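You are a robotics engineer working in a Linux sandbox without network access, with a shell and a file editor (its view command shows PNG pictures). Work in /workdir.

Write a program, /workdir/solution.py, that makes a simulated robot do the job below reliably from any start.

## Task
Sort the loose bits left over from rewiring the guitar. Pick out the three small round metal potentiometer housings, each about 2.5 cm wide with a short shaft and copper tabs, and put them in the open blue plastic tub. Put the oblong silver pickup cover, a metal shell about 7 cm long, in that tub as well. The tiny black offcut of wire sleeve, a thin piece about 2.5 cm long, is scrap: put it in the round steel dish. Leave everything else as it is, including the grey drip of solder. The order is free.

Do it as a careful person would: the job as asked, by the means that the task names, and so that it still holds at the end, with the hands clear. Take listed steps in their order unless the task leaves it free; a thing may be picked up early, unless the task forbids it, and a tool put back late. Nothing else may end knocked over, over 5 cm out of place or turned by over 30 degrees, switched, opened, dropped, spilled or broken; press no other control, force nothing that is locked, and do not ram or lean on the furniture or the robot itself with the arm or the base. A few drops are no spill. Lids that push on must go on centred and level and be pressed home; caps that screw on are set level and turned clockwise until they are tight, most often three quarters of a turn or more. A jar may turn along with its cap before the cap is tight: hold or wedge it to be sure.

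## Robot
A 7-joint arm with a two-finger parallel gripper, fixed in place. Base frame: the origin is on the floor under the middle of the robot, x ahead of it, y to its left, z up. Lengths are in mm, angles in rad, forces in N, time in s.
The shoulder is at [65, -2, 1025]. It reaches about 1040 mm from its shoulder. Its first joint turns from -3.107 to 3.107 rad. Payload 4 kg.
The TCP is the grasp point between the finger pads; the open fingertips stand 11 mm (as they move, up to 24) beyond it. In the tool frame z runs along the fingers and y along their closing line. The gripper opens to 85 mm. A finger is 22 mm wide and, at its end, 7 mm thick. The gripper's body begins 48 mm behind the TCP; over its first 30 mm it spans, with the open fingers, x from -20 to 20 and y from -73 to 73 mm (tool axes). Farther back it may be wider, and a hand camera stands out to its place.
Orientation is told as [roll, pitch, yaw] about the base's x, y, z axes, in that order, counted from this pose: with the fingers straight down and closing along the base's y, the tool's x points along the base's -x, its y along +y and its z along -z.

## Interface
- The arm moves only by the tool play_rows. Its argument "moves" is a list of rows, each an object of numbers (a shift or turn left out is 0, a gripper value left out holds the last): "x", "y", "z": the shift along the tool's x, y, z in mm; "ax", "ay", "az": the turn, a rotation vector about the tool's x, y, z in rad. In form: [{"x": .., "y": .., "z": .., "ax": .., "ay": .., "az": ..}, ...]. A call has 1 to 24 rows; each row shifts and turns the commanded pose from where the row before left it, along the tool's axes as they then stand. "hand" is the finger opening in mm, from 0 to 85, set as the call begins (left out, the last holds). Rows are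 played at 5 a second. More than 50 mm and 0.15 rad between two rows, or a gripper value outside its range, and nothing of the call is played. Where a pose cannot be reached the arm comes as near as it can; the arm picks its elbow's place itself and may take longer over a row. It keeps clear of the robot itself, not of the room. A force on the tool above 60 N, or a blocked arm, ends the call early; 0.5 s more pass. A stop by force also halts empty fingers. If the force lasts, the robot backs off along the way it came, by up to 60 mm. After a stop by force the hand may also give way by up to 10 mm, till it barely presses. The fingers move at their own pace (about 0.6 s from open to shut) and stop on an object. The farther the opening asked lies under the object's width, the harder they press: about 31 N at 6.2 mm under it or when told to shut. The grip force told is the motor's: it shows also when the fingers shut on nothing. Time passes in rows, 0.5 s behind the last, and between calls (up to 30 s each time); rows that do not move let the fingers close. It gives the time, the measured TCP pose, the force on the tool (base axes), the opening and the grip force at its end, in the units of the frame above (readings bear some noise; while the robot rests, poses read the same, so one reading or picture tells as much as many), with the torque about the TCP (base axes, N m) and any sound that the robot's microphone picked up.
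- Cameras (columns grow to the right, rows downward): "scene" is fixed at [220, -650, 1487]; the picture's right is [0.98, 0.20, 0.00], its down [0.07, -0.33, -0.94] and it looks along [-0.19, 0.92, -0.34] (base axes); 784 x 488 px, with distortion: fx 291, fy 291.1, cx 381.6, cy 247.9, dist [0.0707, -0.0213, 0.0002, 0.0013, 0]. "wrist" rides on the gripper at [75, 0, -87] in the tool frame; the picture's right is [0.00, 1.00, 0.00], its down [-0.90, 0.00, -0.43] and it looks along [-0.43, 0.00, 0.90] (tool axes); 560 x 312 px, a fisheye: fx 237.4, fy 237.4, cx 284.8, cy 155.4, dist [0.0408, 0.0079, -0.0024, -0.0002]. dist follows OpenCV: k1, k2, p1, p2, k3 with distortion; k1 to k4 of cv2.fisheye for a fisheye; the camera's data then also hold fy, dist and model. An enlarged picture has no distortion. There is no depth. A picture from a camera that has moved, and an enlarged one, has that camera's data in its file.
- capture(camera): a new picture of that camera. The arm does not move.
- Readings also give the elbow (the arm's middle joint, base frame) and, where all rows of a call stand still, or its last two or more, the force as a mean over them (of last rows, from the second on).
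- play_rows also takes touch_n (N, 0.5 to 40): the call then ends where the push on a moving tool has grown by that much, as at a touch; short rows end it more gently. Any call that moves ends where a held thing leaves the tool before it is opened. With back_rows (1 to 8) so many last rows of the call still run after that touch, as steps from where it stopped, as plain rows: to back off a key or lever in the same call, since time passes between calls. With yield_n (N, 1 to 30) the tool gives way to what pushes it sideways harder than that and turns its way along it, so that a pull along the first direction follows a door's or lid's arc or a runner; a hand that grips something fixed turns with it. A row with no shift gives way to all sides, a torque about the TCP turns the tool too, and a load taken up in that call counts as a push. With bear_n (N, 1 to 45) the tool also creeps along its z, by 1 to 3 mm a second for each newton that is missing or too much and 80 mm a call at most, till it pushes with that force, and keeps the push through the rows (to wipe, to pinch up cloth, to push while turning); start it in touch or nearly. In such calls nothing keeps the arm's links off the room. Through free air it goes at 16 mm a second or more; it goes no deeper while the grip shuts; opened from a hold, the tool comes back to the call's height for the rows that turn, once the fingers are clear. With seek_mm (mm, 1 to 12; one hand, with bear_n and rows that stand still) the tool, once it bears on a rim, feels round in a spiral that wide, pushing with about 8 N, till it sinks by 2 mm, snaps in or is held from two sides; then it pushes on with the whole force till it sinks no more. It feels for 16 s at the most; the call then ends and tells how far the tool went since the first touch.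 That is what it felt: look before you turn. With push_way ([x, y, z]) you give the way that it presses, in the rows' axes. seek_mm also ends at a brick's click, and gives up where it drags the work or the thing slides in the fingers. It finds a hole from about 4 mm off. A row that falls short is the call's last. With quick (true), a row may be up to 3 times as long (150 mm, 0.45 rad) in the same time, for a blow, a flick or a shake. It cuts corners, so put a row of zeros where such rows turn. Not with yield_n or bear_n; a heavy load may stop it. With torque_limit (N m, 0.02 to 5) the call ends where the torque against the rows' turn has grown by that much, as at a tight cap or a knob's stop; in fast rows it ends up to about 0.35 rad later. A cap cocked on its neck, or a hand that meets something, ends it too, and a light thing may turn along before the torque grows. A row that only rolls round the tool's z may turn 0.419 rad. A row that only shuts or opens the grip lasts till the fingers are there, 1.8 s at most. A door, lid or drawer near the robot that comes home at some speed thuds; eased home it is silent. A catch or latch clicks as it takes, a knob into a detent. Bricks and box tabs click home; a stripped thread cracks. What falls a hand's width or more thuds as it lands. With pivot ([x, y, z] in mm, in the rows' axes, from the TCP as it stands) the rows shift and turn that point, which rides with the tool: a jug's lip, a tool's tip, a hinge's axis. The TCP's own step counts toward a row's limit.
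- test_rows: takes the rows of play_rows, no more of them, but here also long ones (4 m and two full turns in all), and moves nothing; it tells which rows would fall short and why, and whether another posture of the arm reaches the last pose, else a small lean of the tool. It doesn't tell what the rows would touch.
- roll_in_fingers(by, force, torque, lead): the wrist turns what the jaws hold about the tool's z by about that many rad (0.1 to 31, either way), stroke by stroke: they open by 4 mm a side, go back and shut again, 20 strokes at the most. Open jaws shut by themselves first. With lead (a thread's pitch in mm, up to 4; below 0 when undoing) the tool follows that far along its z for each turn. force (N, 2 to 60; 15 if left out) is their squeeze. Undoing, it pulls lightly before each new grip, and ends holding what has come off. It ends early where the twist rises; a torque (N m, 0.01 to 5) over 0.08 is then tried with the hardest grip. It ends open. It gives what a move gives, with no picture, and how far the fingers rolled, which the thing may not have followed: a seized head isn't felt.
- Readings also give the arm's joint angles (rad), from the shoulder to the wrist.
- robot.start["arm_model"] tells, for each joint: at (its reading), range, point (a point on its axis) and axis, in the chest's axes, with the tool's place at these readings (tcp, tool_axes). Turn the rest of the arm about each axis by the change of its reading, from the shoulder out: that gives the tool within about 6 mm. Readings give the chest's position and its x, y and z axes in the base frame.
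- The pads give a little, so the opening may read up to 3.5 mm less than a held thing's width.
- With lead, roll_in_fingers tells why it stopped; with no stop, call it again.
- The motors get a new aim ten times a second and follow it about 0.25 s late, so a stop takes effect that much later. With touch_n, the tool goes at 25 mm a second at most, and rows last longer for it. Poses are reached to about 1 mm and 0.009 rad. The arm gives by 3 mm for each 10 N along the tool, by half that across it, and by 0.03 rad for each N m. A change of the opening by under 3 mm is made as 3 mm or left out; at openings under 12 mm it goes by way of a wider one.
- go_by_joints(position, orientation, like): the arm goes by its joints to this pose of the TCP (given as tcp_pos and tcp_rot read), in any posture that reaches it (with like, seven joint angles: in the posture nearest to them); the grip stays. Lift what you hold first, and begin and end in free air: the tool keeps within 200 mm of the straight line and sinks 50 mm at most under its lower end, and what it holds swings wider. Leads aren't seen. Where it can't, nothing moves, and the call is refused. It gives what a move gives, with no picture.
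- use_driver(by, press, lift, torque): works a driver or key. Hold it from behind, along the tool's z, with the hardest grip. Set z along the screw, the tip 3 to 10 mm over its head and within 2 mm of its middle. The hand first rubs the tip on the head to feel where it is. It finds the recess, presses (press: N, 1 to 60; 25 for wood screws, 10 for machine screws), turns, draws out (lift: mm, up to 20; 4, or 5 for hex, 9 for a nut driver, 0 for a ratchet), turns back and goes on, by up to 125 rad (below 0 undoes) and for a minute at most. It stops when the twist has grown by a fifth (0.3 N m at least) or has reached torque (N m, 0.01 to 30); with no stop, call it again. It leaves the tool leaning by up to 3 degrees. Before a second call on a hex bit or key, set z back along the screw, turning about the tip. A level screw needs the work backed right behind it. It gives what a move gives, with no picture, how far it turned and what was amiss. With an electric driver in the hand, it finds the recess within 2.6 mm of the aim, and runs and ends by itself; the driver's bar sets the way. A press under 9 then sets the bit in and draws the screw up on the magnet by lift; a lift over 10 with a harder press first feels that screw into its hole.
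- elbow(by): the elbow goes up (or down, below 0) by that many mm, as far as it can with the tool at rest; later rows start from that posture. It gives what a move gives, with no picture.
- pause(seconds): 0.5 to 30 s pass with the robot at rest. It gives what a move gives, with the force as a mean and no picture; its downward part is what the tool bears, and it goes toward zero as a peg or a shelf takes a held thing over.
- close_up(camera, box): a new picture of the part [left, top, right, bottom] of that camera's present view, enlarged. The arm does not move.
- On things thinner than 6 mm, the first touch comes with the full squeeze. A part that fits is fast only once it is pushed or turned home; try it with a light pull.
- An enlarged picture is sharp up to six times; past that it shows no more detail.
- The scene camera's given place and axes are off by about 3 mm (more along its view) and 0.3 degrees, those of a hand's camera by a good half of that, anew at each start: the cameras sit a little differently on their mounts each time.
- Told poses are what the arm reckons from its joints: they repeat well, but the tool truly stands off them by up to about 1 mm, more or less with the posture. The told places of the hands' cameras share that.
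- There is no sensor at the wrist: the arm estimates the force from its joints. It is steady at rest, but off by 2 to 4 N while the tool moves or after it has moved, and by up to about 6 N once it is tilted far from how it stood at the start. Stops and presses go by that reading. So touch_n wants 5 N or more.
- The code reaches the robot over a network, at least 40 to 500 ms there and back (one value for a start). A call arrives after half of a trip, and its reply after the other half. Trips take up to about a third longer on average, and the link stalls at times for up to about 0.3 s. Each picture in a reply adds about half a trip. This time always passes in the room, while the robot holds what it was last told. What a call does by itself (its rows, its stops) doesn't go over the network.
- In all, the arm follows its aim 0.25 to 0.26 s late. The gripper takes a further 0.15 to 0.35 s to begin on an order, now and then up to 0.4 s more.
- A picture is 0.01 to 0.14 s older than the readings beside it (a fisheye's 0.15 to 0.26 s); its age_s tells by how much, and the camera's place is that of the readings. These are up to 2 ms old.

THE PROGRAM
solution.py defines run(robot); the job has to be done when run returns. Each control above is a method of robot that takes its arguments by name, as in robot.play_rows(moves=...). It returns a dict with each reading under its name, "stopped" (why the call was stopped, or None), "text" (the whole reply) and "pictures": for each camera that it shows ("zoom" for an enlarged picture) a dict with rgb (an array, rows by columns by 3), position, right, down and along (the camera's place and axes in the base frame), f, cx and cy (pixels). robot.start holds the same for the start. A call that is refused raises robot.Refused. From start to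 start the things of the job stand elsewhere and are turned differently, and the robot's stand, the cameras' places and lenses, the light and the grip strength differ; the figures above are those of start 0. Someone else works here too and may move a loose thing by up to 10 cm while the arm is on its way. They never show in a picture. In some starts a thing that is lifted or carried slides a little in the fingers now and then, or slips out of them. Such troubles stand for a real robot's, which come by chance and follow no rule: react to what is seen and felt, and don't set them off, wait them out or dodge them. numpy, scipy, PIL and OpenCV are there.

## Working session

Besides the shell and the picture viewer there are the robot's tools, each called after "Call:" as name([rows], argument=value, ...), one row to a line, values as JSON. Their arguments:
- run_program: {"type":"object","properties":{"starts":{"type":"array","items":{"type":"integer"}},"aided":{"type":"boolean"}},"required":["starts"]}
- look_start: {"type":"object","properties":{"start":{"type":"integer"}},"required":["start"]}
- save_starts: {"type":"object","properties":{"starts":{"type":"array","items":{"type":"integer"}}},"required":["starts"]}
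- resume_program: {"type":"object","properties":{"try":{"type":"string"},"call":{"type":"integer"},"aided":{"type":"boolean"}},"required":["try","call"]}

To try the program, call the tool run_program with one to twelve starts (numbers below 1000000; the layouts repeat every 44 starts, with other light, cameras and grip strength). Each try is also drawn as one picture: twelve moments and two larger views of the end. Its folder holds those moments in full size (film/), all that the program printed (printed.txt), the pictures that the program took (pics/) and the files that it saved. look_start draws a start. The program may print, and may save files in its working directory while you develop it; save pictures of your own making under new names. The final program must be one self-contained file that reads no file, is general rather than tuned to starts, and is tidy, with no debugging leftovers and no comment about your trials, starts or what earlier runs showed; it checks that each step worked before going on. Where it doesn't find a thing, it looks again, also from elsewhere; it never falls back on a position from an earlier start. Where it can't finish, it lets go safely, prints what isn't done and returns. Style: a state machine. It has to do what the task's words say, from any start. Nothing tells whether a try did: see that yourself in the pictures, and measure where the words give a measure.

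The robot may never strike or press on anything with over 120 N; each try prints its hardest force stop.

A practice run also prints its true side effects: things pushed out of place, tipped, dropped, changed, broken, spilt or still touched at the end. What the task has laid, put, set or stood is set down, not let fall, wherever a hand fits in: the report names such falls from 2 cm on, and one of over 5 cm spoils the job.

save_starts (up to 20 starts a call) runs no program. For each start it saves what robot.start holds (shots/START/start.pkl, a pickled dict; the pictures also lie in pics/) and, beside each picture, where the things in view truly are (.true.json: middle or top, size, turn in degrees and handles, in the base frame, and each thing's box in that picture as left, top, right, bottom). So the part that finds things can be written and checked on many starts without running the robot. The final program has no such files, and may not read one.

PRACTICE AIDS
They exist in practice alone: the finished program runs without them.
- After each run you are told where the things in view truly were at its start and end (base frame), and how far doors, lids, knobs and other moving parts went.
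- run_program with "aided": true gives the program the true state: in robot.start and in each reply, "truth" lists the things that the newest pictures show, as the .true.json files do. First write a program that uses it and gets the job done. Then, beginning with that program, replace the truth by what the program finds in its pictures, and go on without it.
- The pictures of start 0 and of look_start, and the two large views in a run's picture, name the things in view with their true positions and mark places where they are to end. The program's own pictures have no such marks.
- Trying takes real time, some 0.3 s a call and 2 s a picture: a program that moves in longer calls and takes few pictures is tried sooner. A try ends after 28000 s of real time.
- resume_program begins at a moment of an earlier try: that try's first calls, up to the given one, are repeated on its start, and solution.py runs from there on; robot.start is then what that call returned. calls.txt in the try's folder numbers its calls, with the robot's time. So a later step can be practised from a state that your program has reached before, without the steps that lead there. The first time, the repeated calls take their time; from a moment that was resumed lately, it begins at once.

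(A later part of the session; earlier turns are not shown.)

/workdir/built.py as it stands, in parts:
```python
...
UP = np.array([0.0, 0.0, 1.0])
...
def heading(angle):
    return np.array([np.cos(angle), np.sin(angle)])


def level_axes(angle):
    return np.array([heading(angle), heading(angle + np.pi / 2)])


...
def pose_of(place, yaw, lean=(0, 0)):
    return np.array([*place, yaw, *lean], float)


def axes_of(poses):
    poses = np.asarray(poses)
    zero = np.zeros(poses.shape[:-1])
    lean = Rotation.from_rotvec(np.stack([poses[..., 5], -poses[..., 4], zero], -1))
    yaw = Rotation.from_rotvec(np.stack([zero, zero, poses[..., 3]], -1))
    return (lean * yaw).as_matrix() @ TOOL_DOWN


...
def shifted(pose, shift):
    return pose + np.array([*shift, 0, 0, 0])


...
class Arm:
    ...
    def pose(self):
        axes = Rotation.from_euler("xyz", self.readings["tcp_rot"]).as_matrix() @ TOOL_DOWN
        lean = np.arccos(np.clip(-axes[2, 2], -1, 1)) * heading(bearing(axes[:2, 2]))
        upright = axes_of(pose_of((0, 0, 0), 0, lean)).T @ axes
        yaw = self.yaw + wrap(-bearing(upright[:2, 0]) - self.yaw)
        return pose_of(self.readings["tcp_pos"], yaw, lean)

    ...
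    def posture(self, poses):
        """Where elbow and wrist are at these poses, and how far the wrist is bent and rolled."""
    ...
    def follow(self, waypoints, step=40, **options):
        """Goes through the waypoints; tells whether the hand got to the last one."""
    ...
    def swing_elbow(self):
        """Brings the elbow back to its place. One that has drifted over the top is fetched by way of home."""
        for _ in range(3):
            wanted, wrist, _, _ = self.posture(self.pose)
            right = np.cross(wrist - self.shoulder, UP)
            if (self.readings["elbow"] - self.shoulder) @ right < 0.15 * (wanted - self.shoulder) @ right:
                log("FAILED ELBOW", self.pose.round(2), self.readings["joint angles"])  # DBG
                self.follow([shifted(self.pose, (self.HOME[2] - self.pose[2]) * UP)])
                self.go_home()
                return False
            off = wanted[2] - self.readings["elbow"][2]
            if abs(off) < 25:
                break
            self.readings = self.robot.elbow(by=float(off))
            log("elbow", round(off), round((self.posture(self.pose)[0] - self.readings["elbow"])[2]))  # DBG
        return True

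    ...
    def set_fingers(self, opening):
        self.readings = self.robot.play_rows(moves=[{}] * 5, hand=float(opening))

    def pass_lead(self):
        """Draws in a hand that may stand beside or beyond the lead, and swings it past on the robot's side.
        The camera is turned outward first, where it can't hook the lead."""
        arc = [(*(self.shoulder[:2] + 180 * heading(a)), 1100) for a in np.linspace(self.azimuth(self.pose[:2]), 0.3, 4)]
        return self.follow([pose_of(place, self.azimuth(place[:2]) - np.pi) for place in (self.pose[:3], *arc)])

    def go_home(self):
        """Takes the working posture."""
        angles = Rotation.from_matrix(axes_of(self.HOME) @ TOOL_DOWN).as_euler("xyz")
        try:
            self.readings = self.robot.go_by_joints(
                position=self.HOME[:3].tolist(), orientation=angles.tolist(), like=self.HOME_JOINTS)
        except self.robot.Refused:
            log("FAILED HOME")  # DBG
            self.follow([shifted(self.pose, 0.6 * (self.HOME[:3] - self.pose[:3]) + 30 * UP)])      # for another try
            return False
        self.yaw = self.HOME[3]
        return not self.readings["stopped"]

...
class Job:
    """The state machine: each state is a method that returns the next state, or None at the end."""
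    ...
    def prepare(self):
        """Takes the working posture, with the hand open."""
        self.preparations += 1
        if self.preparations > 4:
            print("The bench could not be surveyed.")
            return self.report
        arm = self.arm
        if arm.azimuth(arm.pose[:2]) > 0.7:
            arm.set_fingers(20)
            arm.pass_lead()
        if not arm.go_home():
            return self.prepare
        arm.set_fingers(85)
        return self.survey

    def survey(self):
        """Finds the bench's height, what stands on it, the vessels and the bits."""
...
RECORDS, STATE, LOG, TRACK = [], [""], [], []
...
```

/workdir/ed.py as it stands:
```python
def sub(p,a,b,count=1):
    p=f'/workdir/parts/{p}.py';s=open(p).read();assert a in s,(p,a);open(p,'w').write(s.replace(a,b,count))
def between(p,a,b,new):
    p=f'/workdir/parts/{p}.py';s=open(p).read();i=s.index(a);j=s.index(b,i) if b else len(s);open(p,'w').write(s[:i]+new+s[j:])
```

```bash
cd /workdir && ls runs/025_start1027/film/ && python3 -c "
from PIL import Image
import glob
for d,o in (('025_start1027','m1.png'),('024_start1027','m2.png')):
    fs=sorted(glob.glob(f'runs/{d}/film/*.png'))[:8]
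    ims=[Image.open(f).convert('RGB') for f in fs]
    print(ims[0].size)
    w,h=ims[0].size
    W=Image.new('RGB',(4*480,2*int(480*h/w)))
    for i,im in enumerate(ims): W.paste(im.resize((480,int(480*h/w)),Image.LANCZOS),((i%4)*480,(i//4)*int(480*h/w)))
    W.save(o)
"
```

```text
00_0s.png
01_0s.png
02_7s.png
03_7s.png
04_7s.png
05_7s.png
06_15s.png
07_15s.png
08_15s.png
09_15s.png
10_15s.png
11_15s.png
(640, 400)
(640, 400)
```

View /workdir/m1.png

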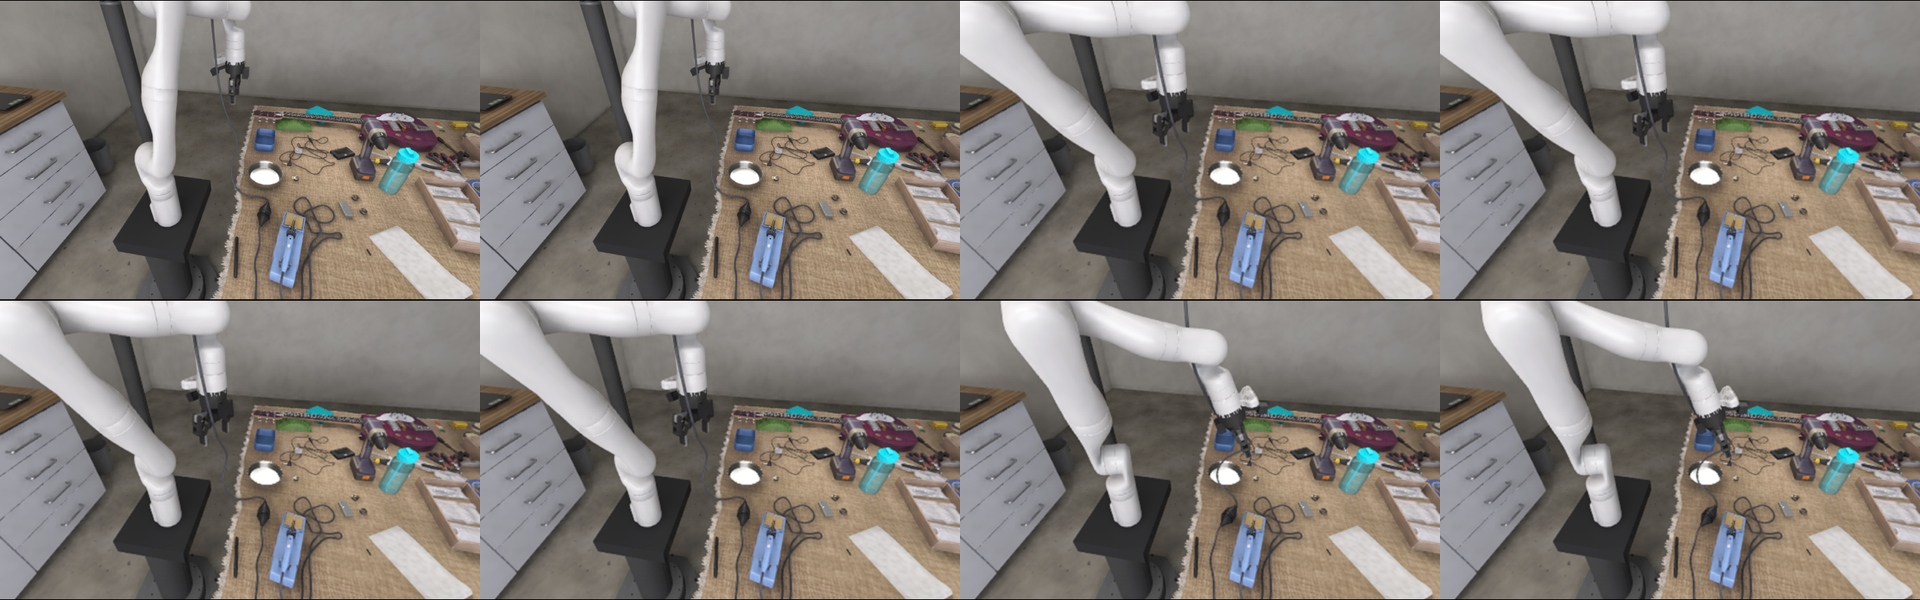

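```bash
cd /workdir && python3 -c "
from PIL import Image
import glob
fs=sorted(glob.glob('runs/025_start1027/film/*.png'))
gs=sorted(glob.glob('runs/024_start1027/film/*.png'))
print(gs)
sel=[fs[0],fs[2],fs[6],gs[5]]
W=Image.new('RGB',(4*480,780))
for i,f in enumerate(sel):
    im=Image.open(f).convert('RGB').crop((220,0,380,260)).resize((480,780),Image.LANCZOS); W.paste(im,(i*480,0))
W.save('m1.png')
"
```

```text
['runs/024_start1027/film/00_0s.png', 'runs/024_start1027/film/01_0s.png', 'runs/024_start1027/film/02_6s.png', 'runs/024_start1027/film/03_6s.png', 'runs/024_start1027/film/04_6s.png', 'runs/024_start1027/film/05_6s.png', 'runs/024_start1027/film/06_14s.png', 'runs/024_start1027/film/07_14s.png', 'runs/024_start1027/film/08_14s.png', 'runs/024_start1027/film/09_14s.png', 'runs/024_start1027/film/10_14s.png', 'runs/024_start1027/film/11_14s.png']
```

View /workdir/m1.png

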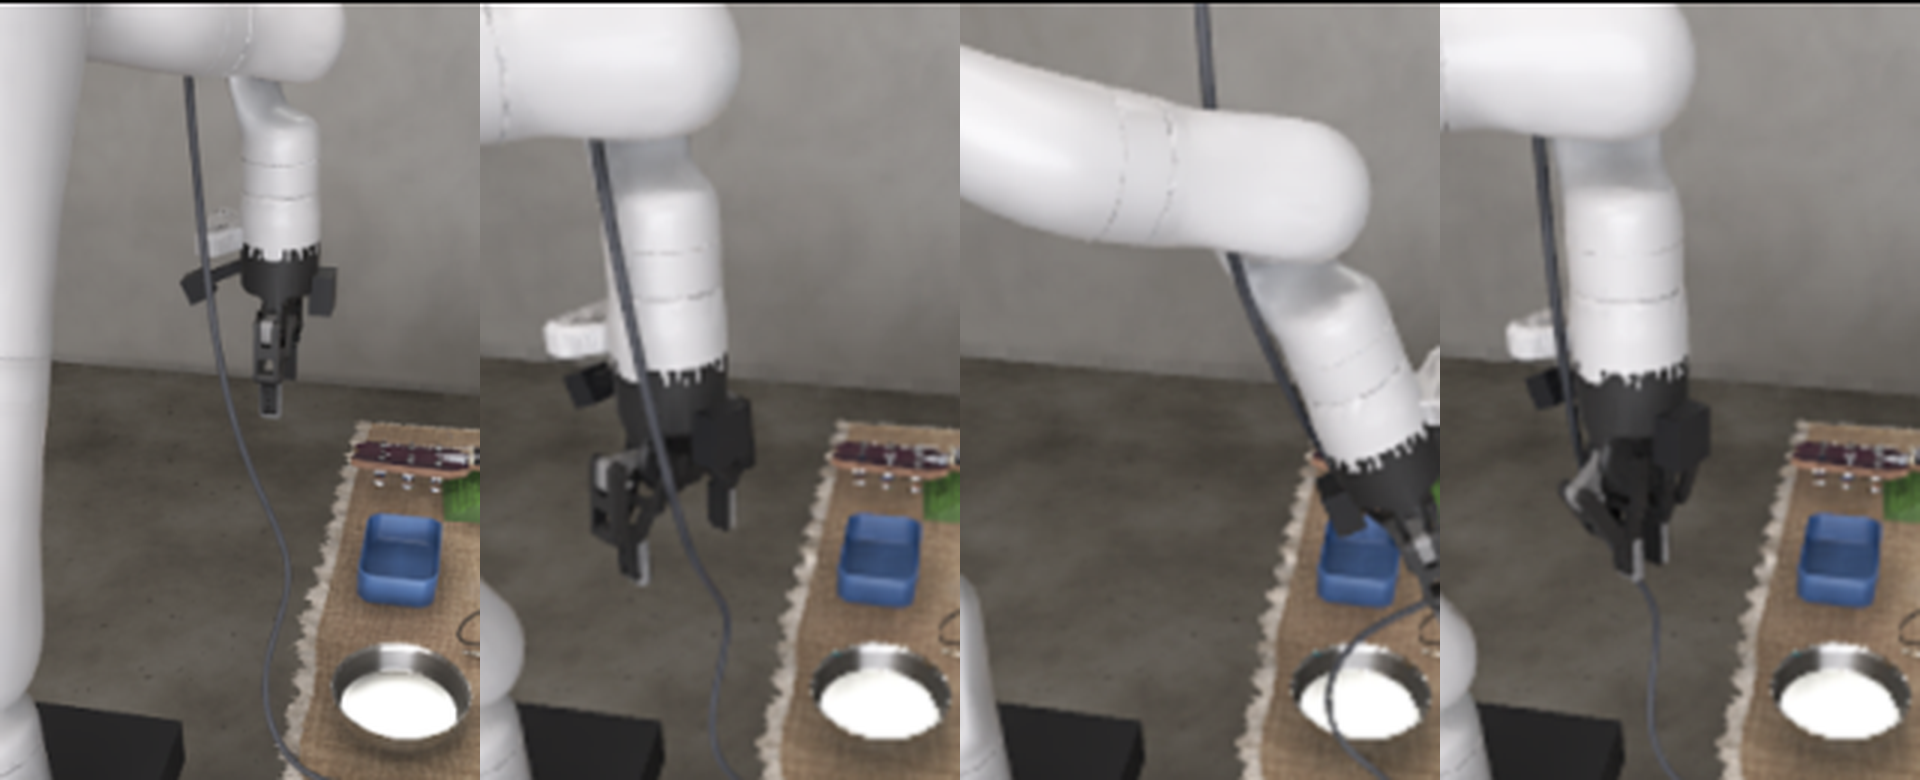

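```bash
cd /workdir && python3 -c "
from PIL import Image, ImageDraw
S=[704897,830401,612397,168532,1027,248280,0,321231,279388,353167,804253,5033]
W=Image.new('RGB',(6*320,2*560))
for i,s in enumerate(S):
    im=Image.open(f'shots/{s}/pics/000_scene.png').convert('RGB').crop((370,100,470,275)).resize((320,560),Image.BICUBIC)
    ImageDraw.Draw(im).text((4,4),str(s),fill=(255,0,0))
    W.paste(im,((i%6)*320,(i//6)*560))
W.save('m1.png')
"
```

```text
(no output)
```

View /workdir/m1.png

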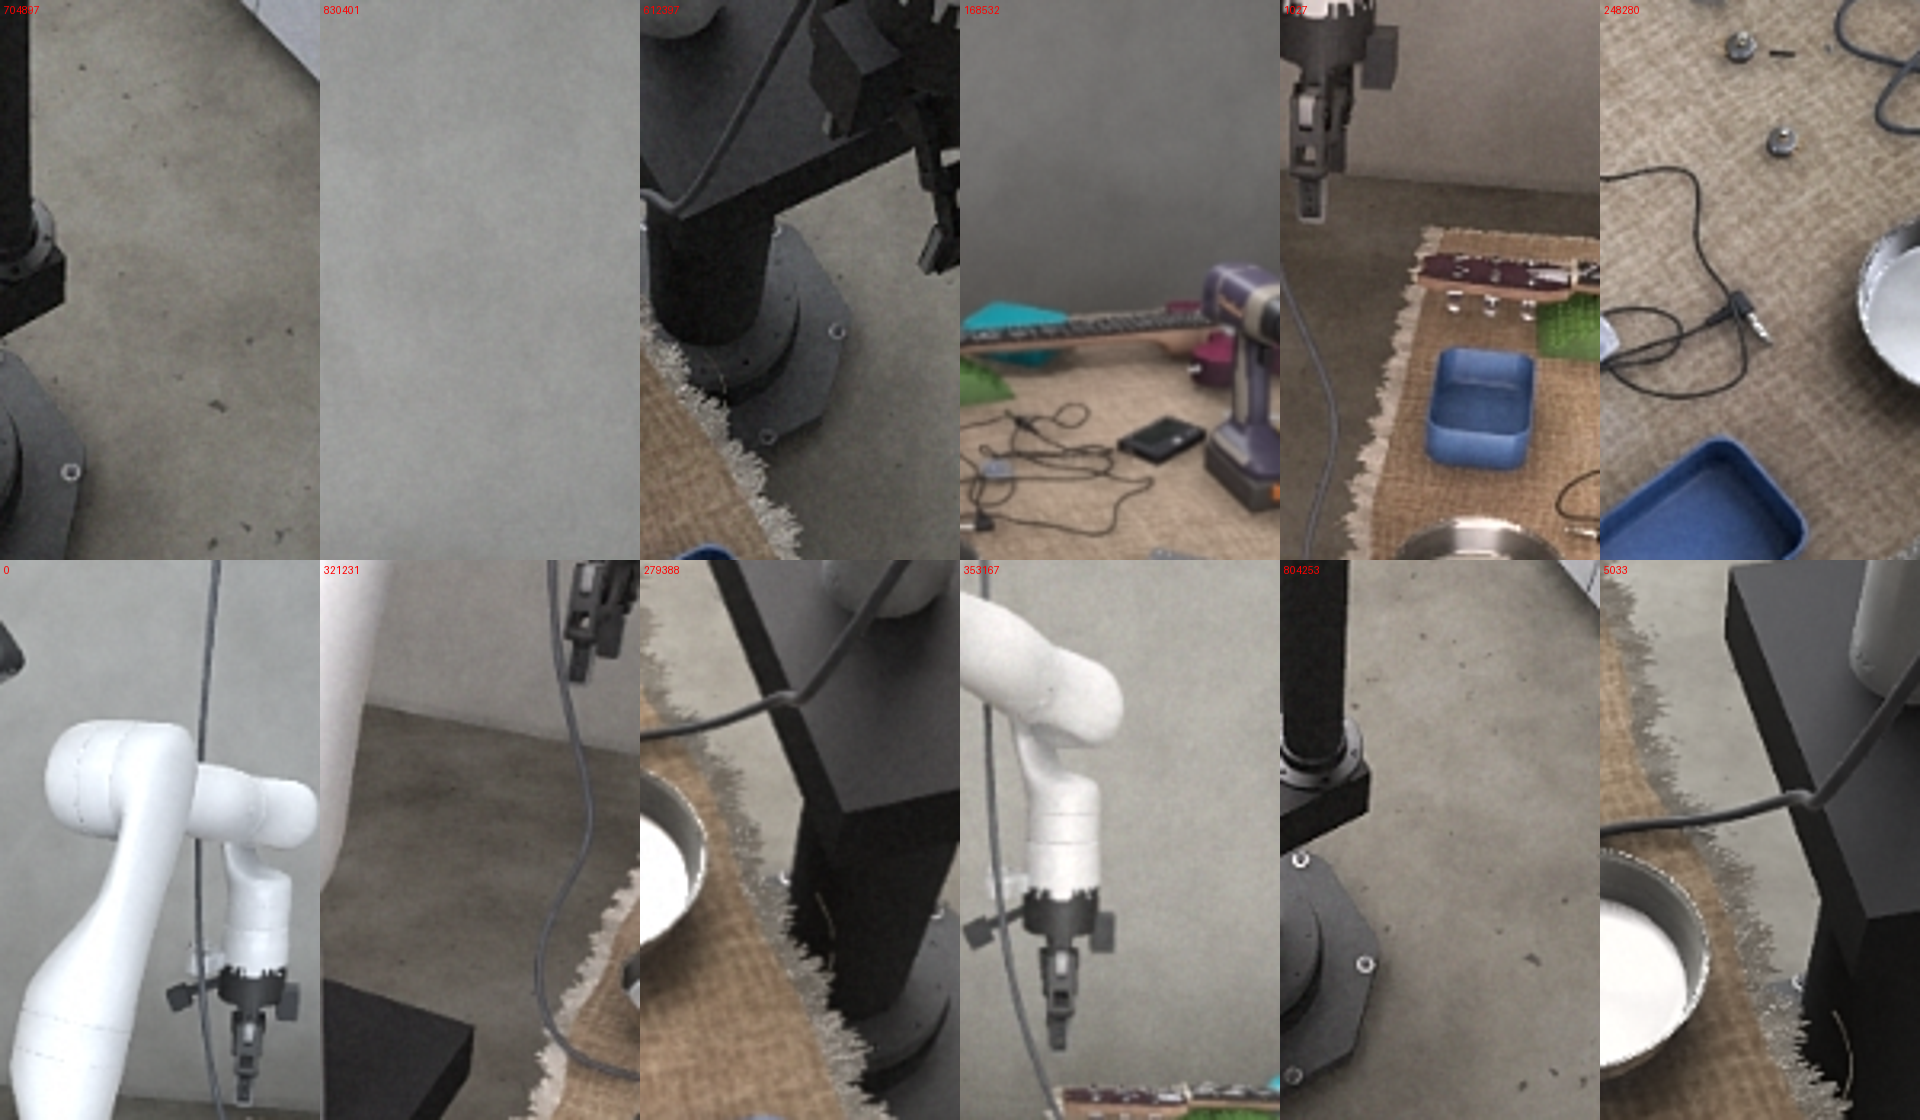

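```bash
cd /workdir && python3 -c "
from PIL import Image, ImageDraw
import glob
S=[704897,830401,612397,279388,804253,699385]
W=Image.new('RGB',(3*640,2*400))
for i,s in enumerate(S):
    f=sorted(glob.glob(f'runs/024_start{s}/film/*.png'))[0]
    im=Image.open(f).convert('RGB')
    ImageDraw.Draw(im).text((4,4),str(s),fill=(255,0,0))
    W.paste(im,((i%3)*640,(i//3)*400))
W.save('m1.png')
"
```

```text
(no output)
```

View /workdir/m1.png

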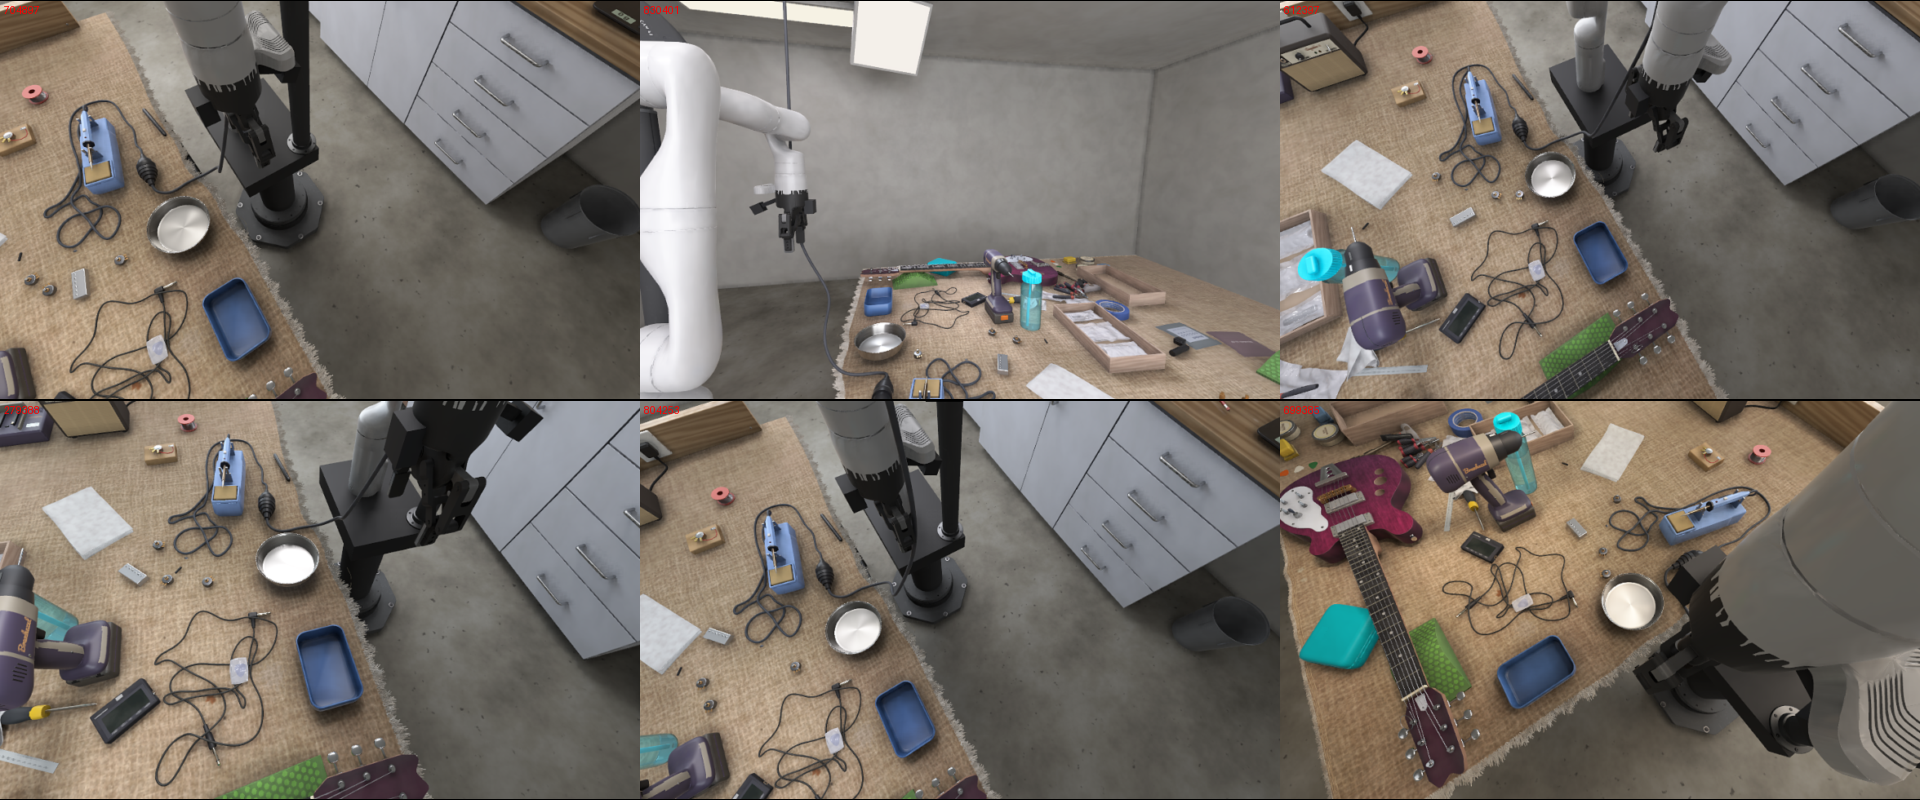

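```bash
cd /workdir && cat > stubD.py <<'EOF'


def run(robot):
    job = Job(robot)
    arm = job.arm
    azimuth = arm.azimuth(arm.pose[:2])
    r0 = np.linalg.norm(arm.pose[:2]-arm.shoulder[:2])
    print("start r az", round(r0), round(azimuth,2))
    def at(r, a, yaw):
        return pose_of((*(arm.shoulder[:2] + r * heading(a)), 1080), yaw)
    arm.set_fingers(20)
    if azimuth > 0.7:
        ok = arm.follow([at(r0, a, a - azimuth) for a in np.linspace(azimuth, 0.3, 6)])
        print(ok)
    print(arm.go_home(), LOG)
EOF
cat built.py stubD.py > solution.py
```

```text
(no output)
```

Call:
run_program(starts=[704897,830401,612397,1027,248280,321231,239211,19], aided=true)

```text
start 704897: the program ran to its end; ended at 13 s after 3 calls; force stops 0; side effects: none; picture: runs/026_start704897/film.png
truly, at the start (base frame, mm): spare pot middle [690.0, 179.0, 770.0], turned -75.0 degrees; parts tub middle [330.0, 520.0, 782.0], turned -90.0 degrees; spare pot middle [662.0, 226.0, 770.0], turned 9.0 degrees; spare pot middle [509.0, 244.0, 770.0], turned -89.0 degrees; pickup cover middle [600.0, 250.0, 767.0], turned -100.0 degrees; sleeve offcut middle [703.0, 103.0, 762.0], turned 66.0 degrees; steel parts dish middle [350.0, 250.0, 781.0], turned 180.0 degrees; extension lead middle [155.0, 258.0, 1497.0]
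truly, at the end (base frame, mm): spare pot middle [690.0, 179.0, 770.0], turned -75.0 degrees; parts tub middle [330.0, 520.0, 782.0], turned -90.0 degrees; spare pot middle [662.0, 226.0, 770.0], turned 9.0 degrees; spare pot middle [509.0, 244.0, 770.0], turned -89.0 degrees; pickup cover middle [600.0, 250.0, 767.0], turned -100.0 degrees; sleeve offcut middle [703.0, 103.0, 762.0], turned 66.0 degrees; steel parts dish middle [350.0, 250.0, 781.0], turned 180.0 degrees; dry tip sponge middle [464.0, 12.0, 811.0], turned 169.0 degrees; extension socket middle [366.0, 65.0, 783.0], turned -7.0 degrees; soldering iron plug middle [360.0, 20.0, 783.0], turned -7.0 degrees; soldering iron middle [447.0, -78.0, 835.0], turned -11.0 degrees; soldering stand middle [449.0, -64.0, 804.0], turned 169.0 degrees; soldering iron cord middle [497.0, -52.0, 767.0]; marker pen cap middle [284.0, -81.0, 767.0], turned -172.0 degrees; angled jack plug middle [443.0, 376.0, 766.0], turned 85.0 degrees; drill chuck middle [768.0, 317.0, 958.0], turned to 0.0 degrees (shut 0.0, open 360.0)
truly, parts that move: drill chuck turns from 0 (shut) to 360 (open) degrees: 0 at the start, 0 to 0 on the way, 0 at the end
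start r az 358 1.34
True
True []

start 830401: the program ran to its end; ended at 13 s after 3 calls; force stops 0; side effects: none; picture: runs/026_start830401/film.png
truly, at the start (base frame, mm): spare pot middle [706.0, 366.0, 770.0], turned 44.0 degrees; parts tub middle [330.0, 620.0, 782.0], turned -90.0 degrees; spare pot middle [457.0, 298.0, 770.0], turned 15.0 degrees; spare pot middle [769.0, 313.0, 770.0], turned 21.0 degrees; pickup cover middle [686.0, 216.0, 767.0], turned 70.0 degrees; steel parts dish middle [350.0, 350.0, 781.0], turned 180.0 degrees; extension lead middle [162.0, 375.0, 1498.0]; extension socket middle [368.0, 165.0, 784.0], turned -8.0 degrees
truly, at the end (base frame, mm): spare pot middle [706.0, 366.0, 770.0], turned 44.0 degrees; parts tub middle [330.0, 620.0, 782.0], turned -90.0 degrees; spare pot middle [457.0, 298.0, 770.0], turned 15.0 degrees; spare pot middle [769.0, 313.0, 770.0], turned 21.0 degrees; pickup cover middle [686.0, 216.0, 767.0], turned 70.0 degrees; sleeve offcut middle [862.0, 301.0, 762.0], turned -96.0 degrees; steel parts dish middle [350.0, 350.0, 781.0], turned 180.0 degrees; soldering iron middle [447.0, 22.0, 835.0], turned -11.0 degrees; dry tip sponge middle [464.0, 111.0, 811.0], turned 169.0 degrees; soldering stand middle [449.0, 36.0, 804.0], turned 169.0 degrees; soldering iron plug middle [360.0, 120.0, 783.0], turned -7.0 degrees; extension socket middle [366.0, 165.0, 783.0], turned -7.0 degrees; soldering iron cord middle [497.0, 48.0, 767.0]; marker pen cap middle [284.0, 19.0, 767.0], turned -172.0 degrees; wiring jig middle [640.0, -160.0, 777.0], turned 180.0 degrees
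start r az 359 1.37
True
True []

start 612397: the program ran to its end; ended at 14 s after 3 calls; force stops 0; side effects: none; picture: runs/026_start612397/film.png
truly, at the start (base frame, mm): spare pot middle [656.0, 129.0, 770.0], turned 154.0 degrees; parts tub middle [330.0, 570.0, 782.0], turned -90.0 degrees; spare pot middle [458.0, 301.0, 770.0], turned 151.0 degrees; spare pot middle [522.0, 269.0, 770.0], turned -134.0 degrees; pickup cover middle [628.0, 291.0, 767.0], turned 5.0 degrees; sleeve offcut middle [873.0, 187.0, 762.0], turned -146.0 degrees; steel parts dish middle [350.0, 300.0, 781.0], turned 180.0 degrees; fourth string tuning peg middle [287.0, 721.0, 810.0], turned to 0.0 degrees (shut 0.0, open 360.0); angled jack plug middle [443.0, 426.0, 766.0], turned 85.0 degrees; fifth string tuning peg middle [327.0, 721.0, 808.0], turned to 0.0 degrees (shut 0.0, open 360.0); sixth string tuning peg middle [367.0, 721.0, 807.0], turned to 0.0 degrees (shut 0.0, open 360.0)
truly, at the end (base frame, mm): spare pot middle [656.0, 129.0, 770.0], turned 154.0 degrees; parts tub middle [330.0, 570.0, 782.0], turned -90.0 degrees; spare pot middle [458.0, 301.0, 770.0], turned 151.0 degrees; spare pot middle [522.0, 269.0, 770.0], turned -134.0 degrees; pickup cover middle [628.0, 291.0, 767.0], turned 5.0 degrees; sleeve offcut middle [873.0, 187.0, 762.0], turned -146.0 degrees; steel parts dish middle [350.0, 300.0, 781.0], turned 180.0 degrees; dry tip sponge middle [464.0, 61.0, 811.0], turned 169.0 degrees; soldering iron middle [447.0, -28.0, 835.0], turned -11.0 degrees; extension socket middle [367.0, 115.0, 783.0], turned -10.0 degrees; soldering iron plug middle [360.0, 70.0, 783.0], turned -10.0 degrees; soldering stand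 middle [449.0, -14.0, 804.0], turned 169.0 degrees; soldering iron cord middle [497.0, -2.0, 767.0]; marker pen cap middle [284.0, -31.0, 767.0], turned -172.0 degrees; marker pen middle [290.0, -77.0, 766.0], turned -172.0 degrees; drill chuck middle [768.0, 367.0, 958.0], turned to 0.0 degrees (shut 0.0, open 360.0)
truly, parts that move: fourth string tuning peg turns from 0 (shut) to 360 (open) degrees: 0 at the start, 0 to 0 on the way, 0 at the end; fifth string tuning peg turns from 0 (shut) to 360 (open) degrees: 0 at the start, 0 to 0 on the way, 0 at the end; sixth string tuning peg turns from 0 (shut) to 360 (open) degrees: 0 at the start, 0 to 0 on the way, 0 at the end; drill chuck turns from 0 (shut) to 360 (open) degrees: 0 at the start, 0 to 0 on the way, 0 at the end; drill clutch ring turns from 0 (shut) to 180 (open) degrees: 0 at the start, 0 to 0 on the way, 0 at the end
start r az 442 1.35
True
True []

start 1027: the program ran to its end; ended at 14 s after 3 calls; force stops 0; side effects: none; picture: runs/026_start1027/film.png
truly, at the start (base frame, mm): spare pot middle [775.0, 143.0, 770.0], turned 17.0 degrees; parts tub middle [380.0, 520.0, 782.0], turned -90.0 degrees; spare pot middle [760.0, 207.0, 770.0], turned 111.0 degrees; spare pot middle [536.0, 273.0, 770.0], turned -82.0 degrees; pickup cover middle [712.0, 140.0, 767.0], turned 102.0 degrees; sleeve offcut middle [753.0, -21.0, 762.0], turned 107.0 degrees; steel parts dish middle [400.0, 250.0, 781.0], turned 180.0 degrees; fourth string tuning peg middle [336.0, 671.0, 810.0], turned to 0.0 degrees (shut 0.0, open 360.0); angled jack plug middle [493.0, 376.0, 766.0], turned 85.0 degrees; fifth string tuning peg middle [376.0, 671.0, 808.0], turned to 0.0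 degrees (shut 0.0, open 360.0); sixth string tuning peg middle [416.0, 672.0, 807.0], turned to 0.0 degrees (shut 0.0, open 360.0); extension lead middle [220.0, 279.0, 1498.0]; small pick bag middle [553.0, 478.0, 769.0], turned 175.0 degrees
truly, at the end (base frame, mm): spare pot middle [775.0, 143.0, 770.0], turned 17.0 degrees; parts tub middle [380.0, 520.0, 782.0], turned -90.0 degrees; spare pot middle [760.0, 207.0, 770.0], turned 111.0 degrees; spare pot middle [536.0, 273.0, 770.0], turned -82.0 degrees; pickup cover middle [712.0, 140.0, 767.0], turned 102.0 degrees; sleeve offcut middle [753.0, -21.0, 762.0], turned 107.0 degrees; steel parts dish middle [400.0, 250.0, 781.0], turned 180.0 degrees; dry tip sponge middle [514.0, 12.0, 811.0], turned 169.0 degrees; extension socket middle [418.0, 65.0, 783.0], turned -10.0 degrees; soldering iron plug middle [410.0, 21.0, 783.0], turned -10.0 degrees; soldering iron switch middle [492.0, -103.0, 846.0], slid to 0.0 (shut 0.0, open 8.0); soldering iron middle [497.0, -78.0, 835.0], turned -11.0 degrees; soldering stand middle [499.0, -64.0, 804.0], turned 169.0 degrees; soldering iron cord middle [547.0, -52.0, 767.0]; marker pen cap middle [334.0, -81.0, 767.0], turned -172.0 degrees; marker pen middle [340.0, -127.0, 766.0], turned -172.0 degrees
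truly, parts that move: fourth string tuning peg turns from 0 (shut) to 360 (open) degrees: 0 at the start, 0 to 0 on the way, 0 at the end; fifth string tuning peg turns from 0 (shut) to 360 (open) degrees: 0 at the start, 0 to 0 on the way, 0 at the end; sixth string tuning peg turns from 0 (shut) to 360 (open) degrees: 0 at the start, 0 to 0 on the way, 0 at the end; soldering iron switch slides from 0 (shut) to 8 (open) mm: 0 at the start, 0 to 0 on the way, 0 at the end
start r az 431 1.14
True
True []

start 248280: the program ran to its end; ended at 15 s after 3 calls; force stops 0; side effects: none; picture: runs/026_start248280/film.png
truly, at the start (base frame, mm): spare pot middle [547.0, 248.0, 770.0], turned -63.0 degrees; parts tub middle [330.0, 520.0, 782.0], turned -90.0 degrees; spare pot middle [636.0, 218.0, 770.0], turned 140.0 degrees; spare pot middle [656.0, 106.0, 770.0], turned -99.0 degrees; pickup cover middle [711.0, 185.0, 767.0], turned 132.0 degrees; steel parts dish middle [350.0, 250.0, 781.0], turned 180.0 degrees; fourth string tuning peg middle [287.0, 671.0, 810.0], turned to 0.0 degrees (shut 0.0, open 360.0); fifth string tuning peg middle [327.0, 671.0, 808.0], turned to 0.0 degrees (shut 0.0, open 360.0); sixth string tuning peg middle [367.0, 671.0, 807.0], turned to 0.0 degrees (shut 0.0, open 360.0); angled jack plug middle [443.0, 376.0, 766.0], turned 85.0 degrees; small pick bag middle [503.0, 478.0, 769.0], turned 175.0 degrees; third string tuning peg middle [283.0, 772.0, 810.0], turned to -0.0 degrees (shut 0.0, open 360.0); extension lead middle [169.0, 281.0, 1499.0]
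truly, at the end (base frame, mm): spare pot middle [547.0, 248.0, 770.0], turned -63.0 degrees; parts tub middle [330.0, 520.0, 782.0], turned -90.0 degrees; spare pot middle [636.0, 218.0, 770.0], turned 140.0 degrees; spare pot middle [656.0, 106.0, 770.0], turned -99.0 degrees; pickup cover middle [711.0, 185.0, 767.0], turned 132.0 degrees; steel parts dish middle [350.0, 250.0, 781.0], turned 180.0 degrees; dry tip sponge middle [464.0, 11.0, 811.0], turned 169.0 degrees; extension socket middle [368.0, 65.0, 783.0], turned -10.0 degrees; soldering iron plug middle [360.0, 20.0, 783.0], turned -10.0 degrees; soldering iron middle [446.0, -78.0, 835.0], turned -11.0 degrees; soldering stand middle [449.0, -64.0, 804.0], turned 169.0 degrees; soldering iron cord middle [497.0, -52.0, 767.0]; marker pen cap middle [284.0, -81.0, 767.0], turned -172.0 degrees; angled jack plug middle [443.0, 376.0, 766.0], turned 85.0 degrees; drill chuck middle [768.0, 317.0, 958.0], turned to 0.0 degrees (shut 0.0, open 360.0); marker pen middle [290.0, -127.0, 766.0], turned -172.0 degrees
truly, parts that move: fourth string tuning peg turns from 0 (shut) to 360 (open) degrees: 0 at the start, 0 to 0 on the way, 0 at the end; fifth string tuning peg turns from 0 (shut) to 360 (open) degrees: 0 at the start, 0 to 0 on the way, 0 at the end; sixth string tuning peg turns from 0 (shut) to 360 (open) degrees: 0 at the start, 0 to 0 on the way, 0 at the end; third string tuning peg turns from 0 (shut) to 360 (open) degrees: -0 at the start, -0 to -0 on the way, -0 at the end; drill chuck turns from 0 (shut) to 360 (open) degrees: 0 at the start, 0 to 0 on the way, 0 at the end; drill clutch ring turns from 0 (shut) to 180 (open) degrees: 0 at the start, 0 to 0 on the way, 0 at the end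; drill trigger slides from 0 (shut) to 7 (open) mm: -0 at the start, -0 to -0 on the way, -0 at the end
start r az 439 1.29
True
True []

start 321231: the program ran to its end; ended at 15 s after 3 calls; force stops 0; side effects: none; picture: runs/026_start321231/film.png
truly, at the start (base frame, mm): spare pot middle [565.0, 248.0, 770.0], turned 175.0 degrees; parts tub middle [330.0, 570.0, 782.0], turned -90.0 degrees; spare pot middle [525.0, 292.0, 770.0], turned -106.0 degrees; spare pot middle [690.0, 305.0, 770.0], turned 128.0 degrees; pickup cover middle [751.0, 205.0, 767.0], turned -12.0 degrees; steel parts dish middle [350.0, 300.0, 781.0], turned 180.0 degrees; fourth string tuning peg middle [287.0, 721.0, 810.0], turned to 0.0 degrees (shut 0.0, open 360.0); angled jack plug middle [443.0, 426.0, 766.0], turned 85.0 degrees; fifth string tuning peg middle [327.0, 721.0, 808.0], turned to 0.0 degrees (shut 0.0, open 360.0); sixth string tuning peg middle [367.0, 721.0, 807.0], turned to 0.0 degrees (shut 0.0, open 360.0); small pick bag middle [503.0, 528.0, 769.0], turned 175.0 degrees
truly, at the end (base frame, mm): spare pot middle [565.0, 248.0, 770.0], turned 175.0 degrees; parts tub middle [330.0, 570.0, 782.0], turned -90.0 degrees; spare pot middle [525.0, 292.0, 770.0], turned -106.0 degrees; spare pot middle [690.0, 305.0, 770.0], turned 128.0 degrees; pickup cover middle [751.0, 205.0, 767.0], turned -12.0 degrees; steel parts dish middle [350.0, 300.0, 781.0], turned 180.0 degrees; dry tip sponge middle [464.0, 61.0, 811.0], turned 169.0 degrees; soldering iron middle [447.0, -28.0, 835.0], turned -11.0 degrees; extension socket middle [368.0, 115.0, 783.0], turned -10.0 degrees; soldering iron plug middle [360.0, 70.0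, 783.0], turned -10.0 degrees; soldering stand middle [449.0, -14.0, 804.0], turned 169.0 degrees; soldering iron cord middle [497.0, -2.0, 767.0]; marker pen cap middle [284.0, -31.0, 767.0], turned -172.0 degrees; marker pen middle [290.0, -77.0, 766.0], turned -172.0 degrees; drill chuck middle [768.0, 367.0, 958.0], turned to 0.0 degrees (shut 0.0, open 360.0); angled jack plug middle [443.0, 426.0, 766.0], turned 85.0 degrees
truly, parts that move: fourth string tuning peg turns from 0 (shut) to 360 (open) degrees: 0 at the start, 0 to 0 on the way, 0 at the end; fifth string tuning peg turns from 0 (shut) to 360 (open) degrees: 0 at the start, 0 to 0 on the way, 0 at the end; sixth string tuning peg turns from 0 (shut) to 360 (open) degrees: 0 at the start, 0 to 0 on the way, 0 at the end; drill chuck turns from 0 (shut) to 360 (open) degrees: 0 at the start, 0 to 0 on the way, 0 at the end; drill clutch ring turns from 0 (shut) to 180 (open) degrees: 0 at the start, 0 to 0 on the way, 0 at the end
start r az 441 1.32
True
True []

start 239211: the program ran to its end; ended at 14 s after 3 calls; force stops 0; side effects: none; picture: runs/026_start239211/film.png
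truly, at the start (base frame, mm): spare pot middle [505.0, 345.0, 770.0], turned 49.0 degrees; parts tub middle [330.0, 620.0, 782.0], turned -90.0 degrees; spare pot middle [578.0, 335.0, 770.0], turned 86.0 degrees; spare pot middle [713.0, 329.0, 770.0], turned 35.0 degrees; pickup cover middle [637.0, 348.0, 767.0], turned -85.0 degrees; steel parts dish middle [350.0, 350.0, 781.0], turned 180.0 degrees; angled jack plug middle [443.0, 476.0, 766.0], turned 85.0 degrees; extension socket middle [368.0, 165.0, 783.0], turned -10.0 degrees; soldering iron plug middle [360.0, 120.0, 783.0], turned -10.0 degrees; dry tip sponge middle [464.0, 111.0, 811.0], turned 169.0 degrees; small pick bag middle [503.0, 578.0, 769.0], turned 175.0 degrees; extension lead middle [190.0, 355.0, 1494.0]
truly, at the end (base frame, mm): spare pot middle [505.0, 345.0, 770.0], turned 49.0 degrees; parts tub middle [330.0, 620.0, 782.0], turned -90.0 degrees; spare pot middle [578.0, 335.0, 770.0], turned 86.0 degrees; spare pot middle [713.0, 329.0, 770.0], turned 35.0 degrees; pickup cover middle [637.0, 348.0, 767.0], turned -85.0 degrees; steel parts dish middle [350.0, 350.0, 781.0], turned 180.0 degrees; soldering iron middle [447.0, 22.0, 835.0], turned -11.0 degrees; dry tip sponge middle [464.0, 111.0, 811.0], turned 169.0 degrees; soldering stand middle [449.0, 36.0, 804.0], turned 169.0 degrees; soldering iron plug middle [360.0, 120.0, 783.0], turned -10.0 degrees; extension socket middle [368.0, 165.0, 783.0], turned -10.0 degrees; soldering iron cord middle [497.0, 48.0, 767.0]; marker pen cap middle [284.0, 19.0, 767.0], turned -172.0 degrees; marker pen middle [290.0, -27.0, 766.0], turned -172.0 degrees; wiring jig middle [640.0, -160.0, 777.0], turned 180.0 degrees
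truly, parts that move: drill chuck turns from 0 (shut) to 360 (open) degrees: 0 at the start, 0 to 0 on the way, 0 at the end
start r az 430 1.11
True
True []

start 19: the program ran to its end; ended at 14 s after 3 calls; force stops 0; side effects: none; picture: runs/026_start19/film.png
truly, at the start (base frame, mm): spare pot middle [592.0, 267.0, 770.0], turned -43.0 degrees; parts tub middle [330.0, 520.0, 782.0], turned -90.0 degrees; spare pot middle [672.0, 200.0, 770.0], turned 7.0 degrees; spare pot middle [566.0, 223.0, 770.0], turned 15.0 degrees; pickup cover middle [489.0, 236.0, 767.0], turned -93.0 degrees; steel parts dish middle [350.0, 250.0, 781.0], turned 180.0 degrees; extension lead middle [167.0, 262.0, 1496.0]; angled jack plug middle [443.0, 376.0, 766.0], turned 85.0 degrees; extension socket middle [368.0, 65.0, 783.0], turned -10.0 degrees
truly, at the end (base frame, mm): spare pot middle [592.0, 267.0, 770.0], turned -43.0 degrees; parts tub middle [330.0, 520.0, 782.0], turned -90.0 degrees; spare pot middle [672.0, 200.0, 770.0], turned 7.0 degrees; spare pot middle [566.0, 223.0, 770.0], turned 15.0 degrees; pickup cover middle [489.0, 236.0, 767.0], turned -93.0 degrees; steel parts dish middle [350.0, 250.0, 781.0], turned 180.0 degrees; dry tip sponge middle [464.0, 12.0, 811.0], turned 169.0 degrees; extension socket middle [368.0, 65.0, 783.0], turned -10.0 degrees; soldering iron plug middle [360.0, 21.0, 783.0], turned -10.0 degrees; soldering iron middle [447.0, -78.0, 835.0], turned -11.0 degrees; soldering stand middle [449.0, -64.0, 804.0], turned 169.0 degrees; soldering iron cord middle [497.0, -52.0, 767.0]; marker pen cap middle [284.0, -81.0, 767.0], turned -172.0 degrees; angled jack plug middle [443.0,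 376.0, 766.0], turned 85.0 degrees; drill chuck middle [768.0, 317.0, 958.0], turned to 0.0 degrees (shut 0.0, open 360.0); marker pen middle [290.0, -127.0, 766.0], turned -172.0 degrees
truly, parts that move: drill chuck turns from 0 (shut) to 360 (open) degrees: 0 at the start, 0 to 0 on the way, 0 at the end
start r az 349 1.17
True
True []
```

```bash
cd /workdir && cat > e5.py <<'EOF'
from ed import *
between('40_arm', '    def pass_lead(self):', '        angles = Rotation.from_matrix(axes_of(self.HOME)', '''    def go_home(self):
        """Takes the working posture. The arm first swings to the front as it is, which frees it of the lead."""
        start, axis = self.pose, self.shoulder[:2]
        swing = min(self.azimuth(self.HOME[:2]) - self.azimuth(start[:2]), 0)
        self.follow([pose_of((*(axis + (start[:2] - axis) @ level_axes(turn)), max(start[2], self.HOME[2])),
                             start[3] + turn, start[4:] @ level_axes(turn)) for turn in np.linspace(0, swing, 6)])
''')
sub('40_arm', '''                self.follow([shifted(self.pose, (self.HOME[2] - self.pose[2]) * UP)])
''', '')
between('60_job', '''        arm = self.arm
        if arm.azimuth(arm.pose[:2]) > 0.7:''', '''        return self.survey

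''', '''        self.arm.set_fingers(20)        # a narrow hand slips past the lead
        if not self.arm.go_home():
            return self.prepare
        self.arm.set_fingers(85)
''')
EOF
cat ed.py; python3 e5.py; python3 -c "import dev"; diff built.py runs/017_start641436/solution.py; cp built.py solution.py
```

```text
def sub(p,a,b,count=1):
    p=f'/workdir/parts/{p}.py';s=open(p).read();assert a in s,(p,a);open(p,'w').write(s.replace(a,b,count))
def between(p,a,b,new):
    p=f'/workdir/parts/{p}.py';s=open(p).read();i=s.index(a);j=s.index(b,i) if b else len(s);open(p,'w').write(s[:i]+new+s[j:])
653a654
>                 self.follow([shifted(self.pose, (self.HOME[2] - self.pose[2]) * UP)])
676,680c677,681
<         """Takes the working posture. The arm first swings to the front as it is, which frees it of the lead."""
<         start, axis = self.pose, self.shoulder[:2]
<         swing = min(self.azimuth(self.HOME[:2]) - self.azimuth(start[:2]), 0)
<         self.follow([pose_of((*(axis + (start[:2] - axis) @ level_axes(turn)), max(start[2], self.HOME[2])),
<                              start[3] + turn, start[4:] @ level_axes(turn)) for turn in np.linspace(0, swing, 6)])
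---
>         """Takes the working posture. A hand that stands beyond the lead is drawn in before it swings across."""
>         azimuth = self.azimuth(self.pose[:2])
>         if azimuth > 0.7 and self.pose[2] > self.HOME[2] - 60:
>             self.follow([pose_of((*(self.shoulder[:2] + 190 * heading(a)), 1100), min(self.yaw, a - 0.8))
>                          for a in np.linspace(azimuth, 0.3, 4)])
1116c1117
<         """Takes the working posture, with the hand open."""
---
>         """Opens the hand and takes the working posture."""
1121,1123d1121
<         self.arm.set_fingers(20)        # a narrow hand slips past the lead
<         if not self.arm.go_home():
<             return self.prepare
1125c1123
<         return self.survey
---
>         return self.survey if self.arm.go_home() else self.prepare
```

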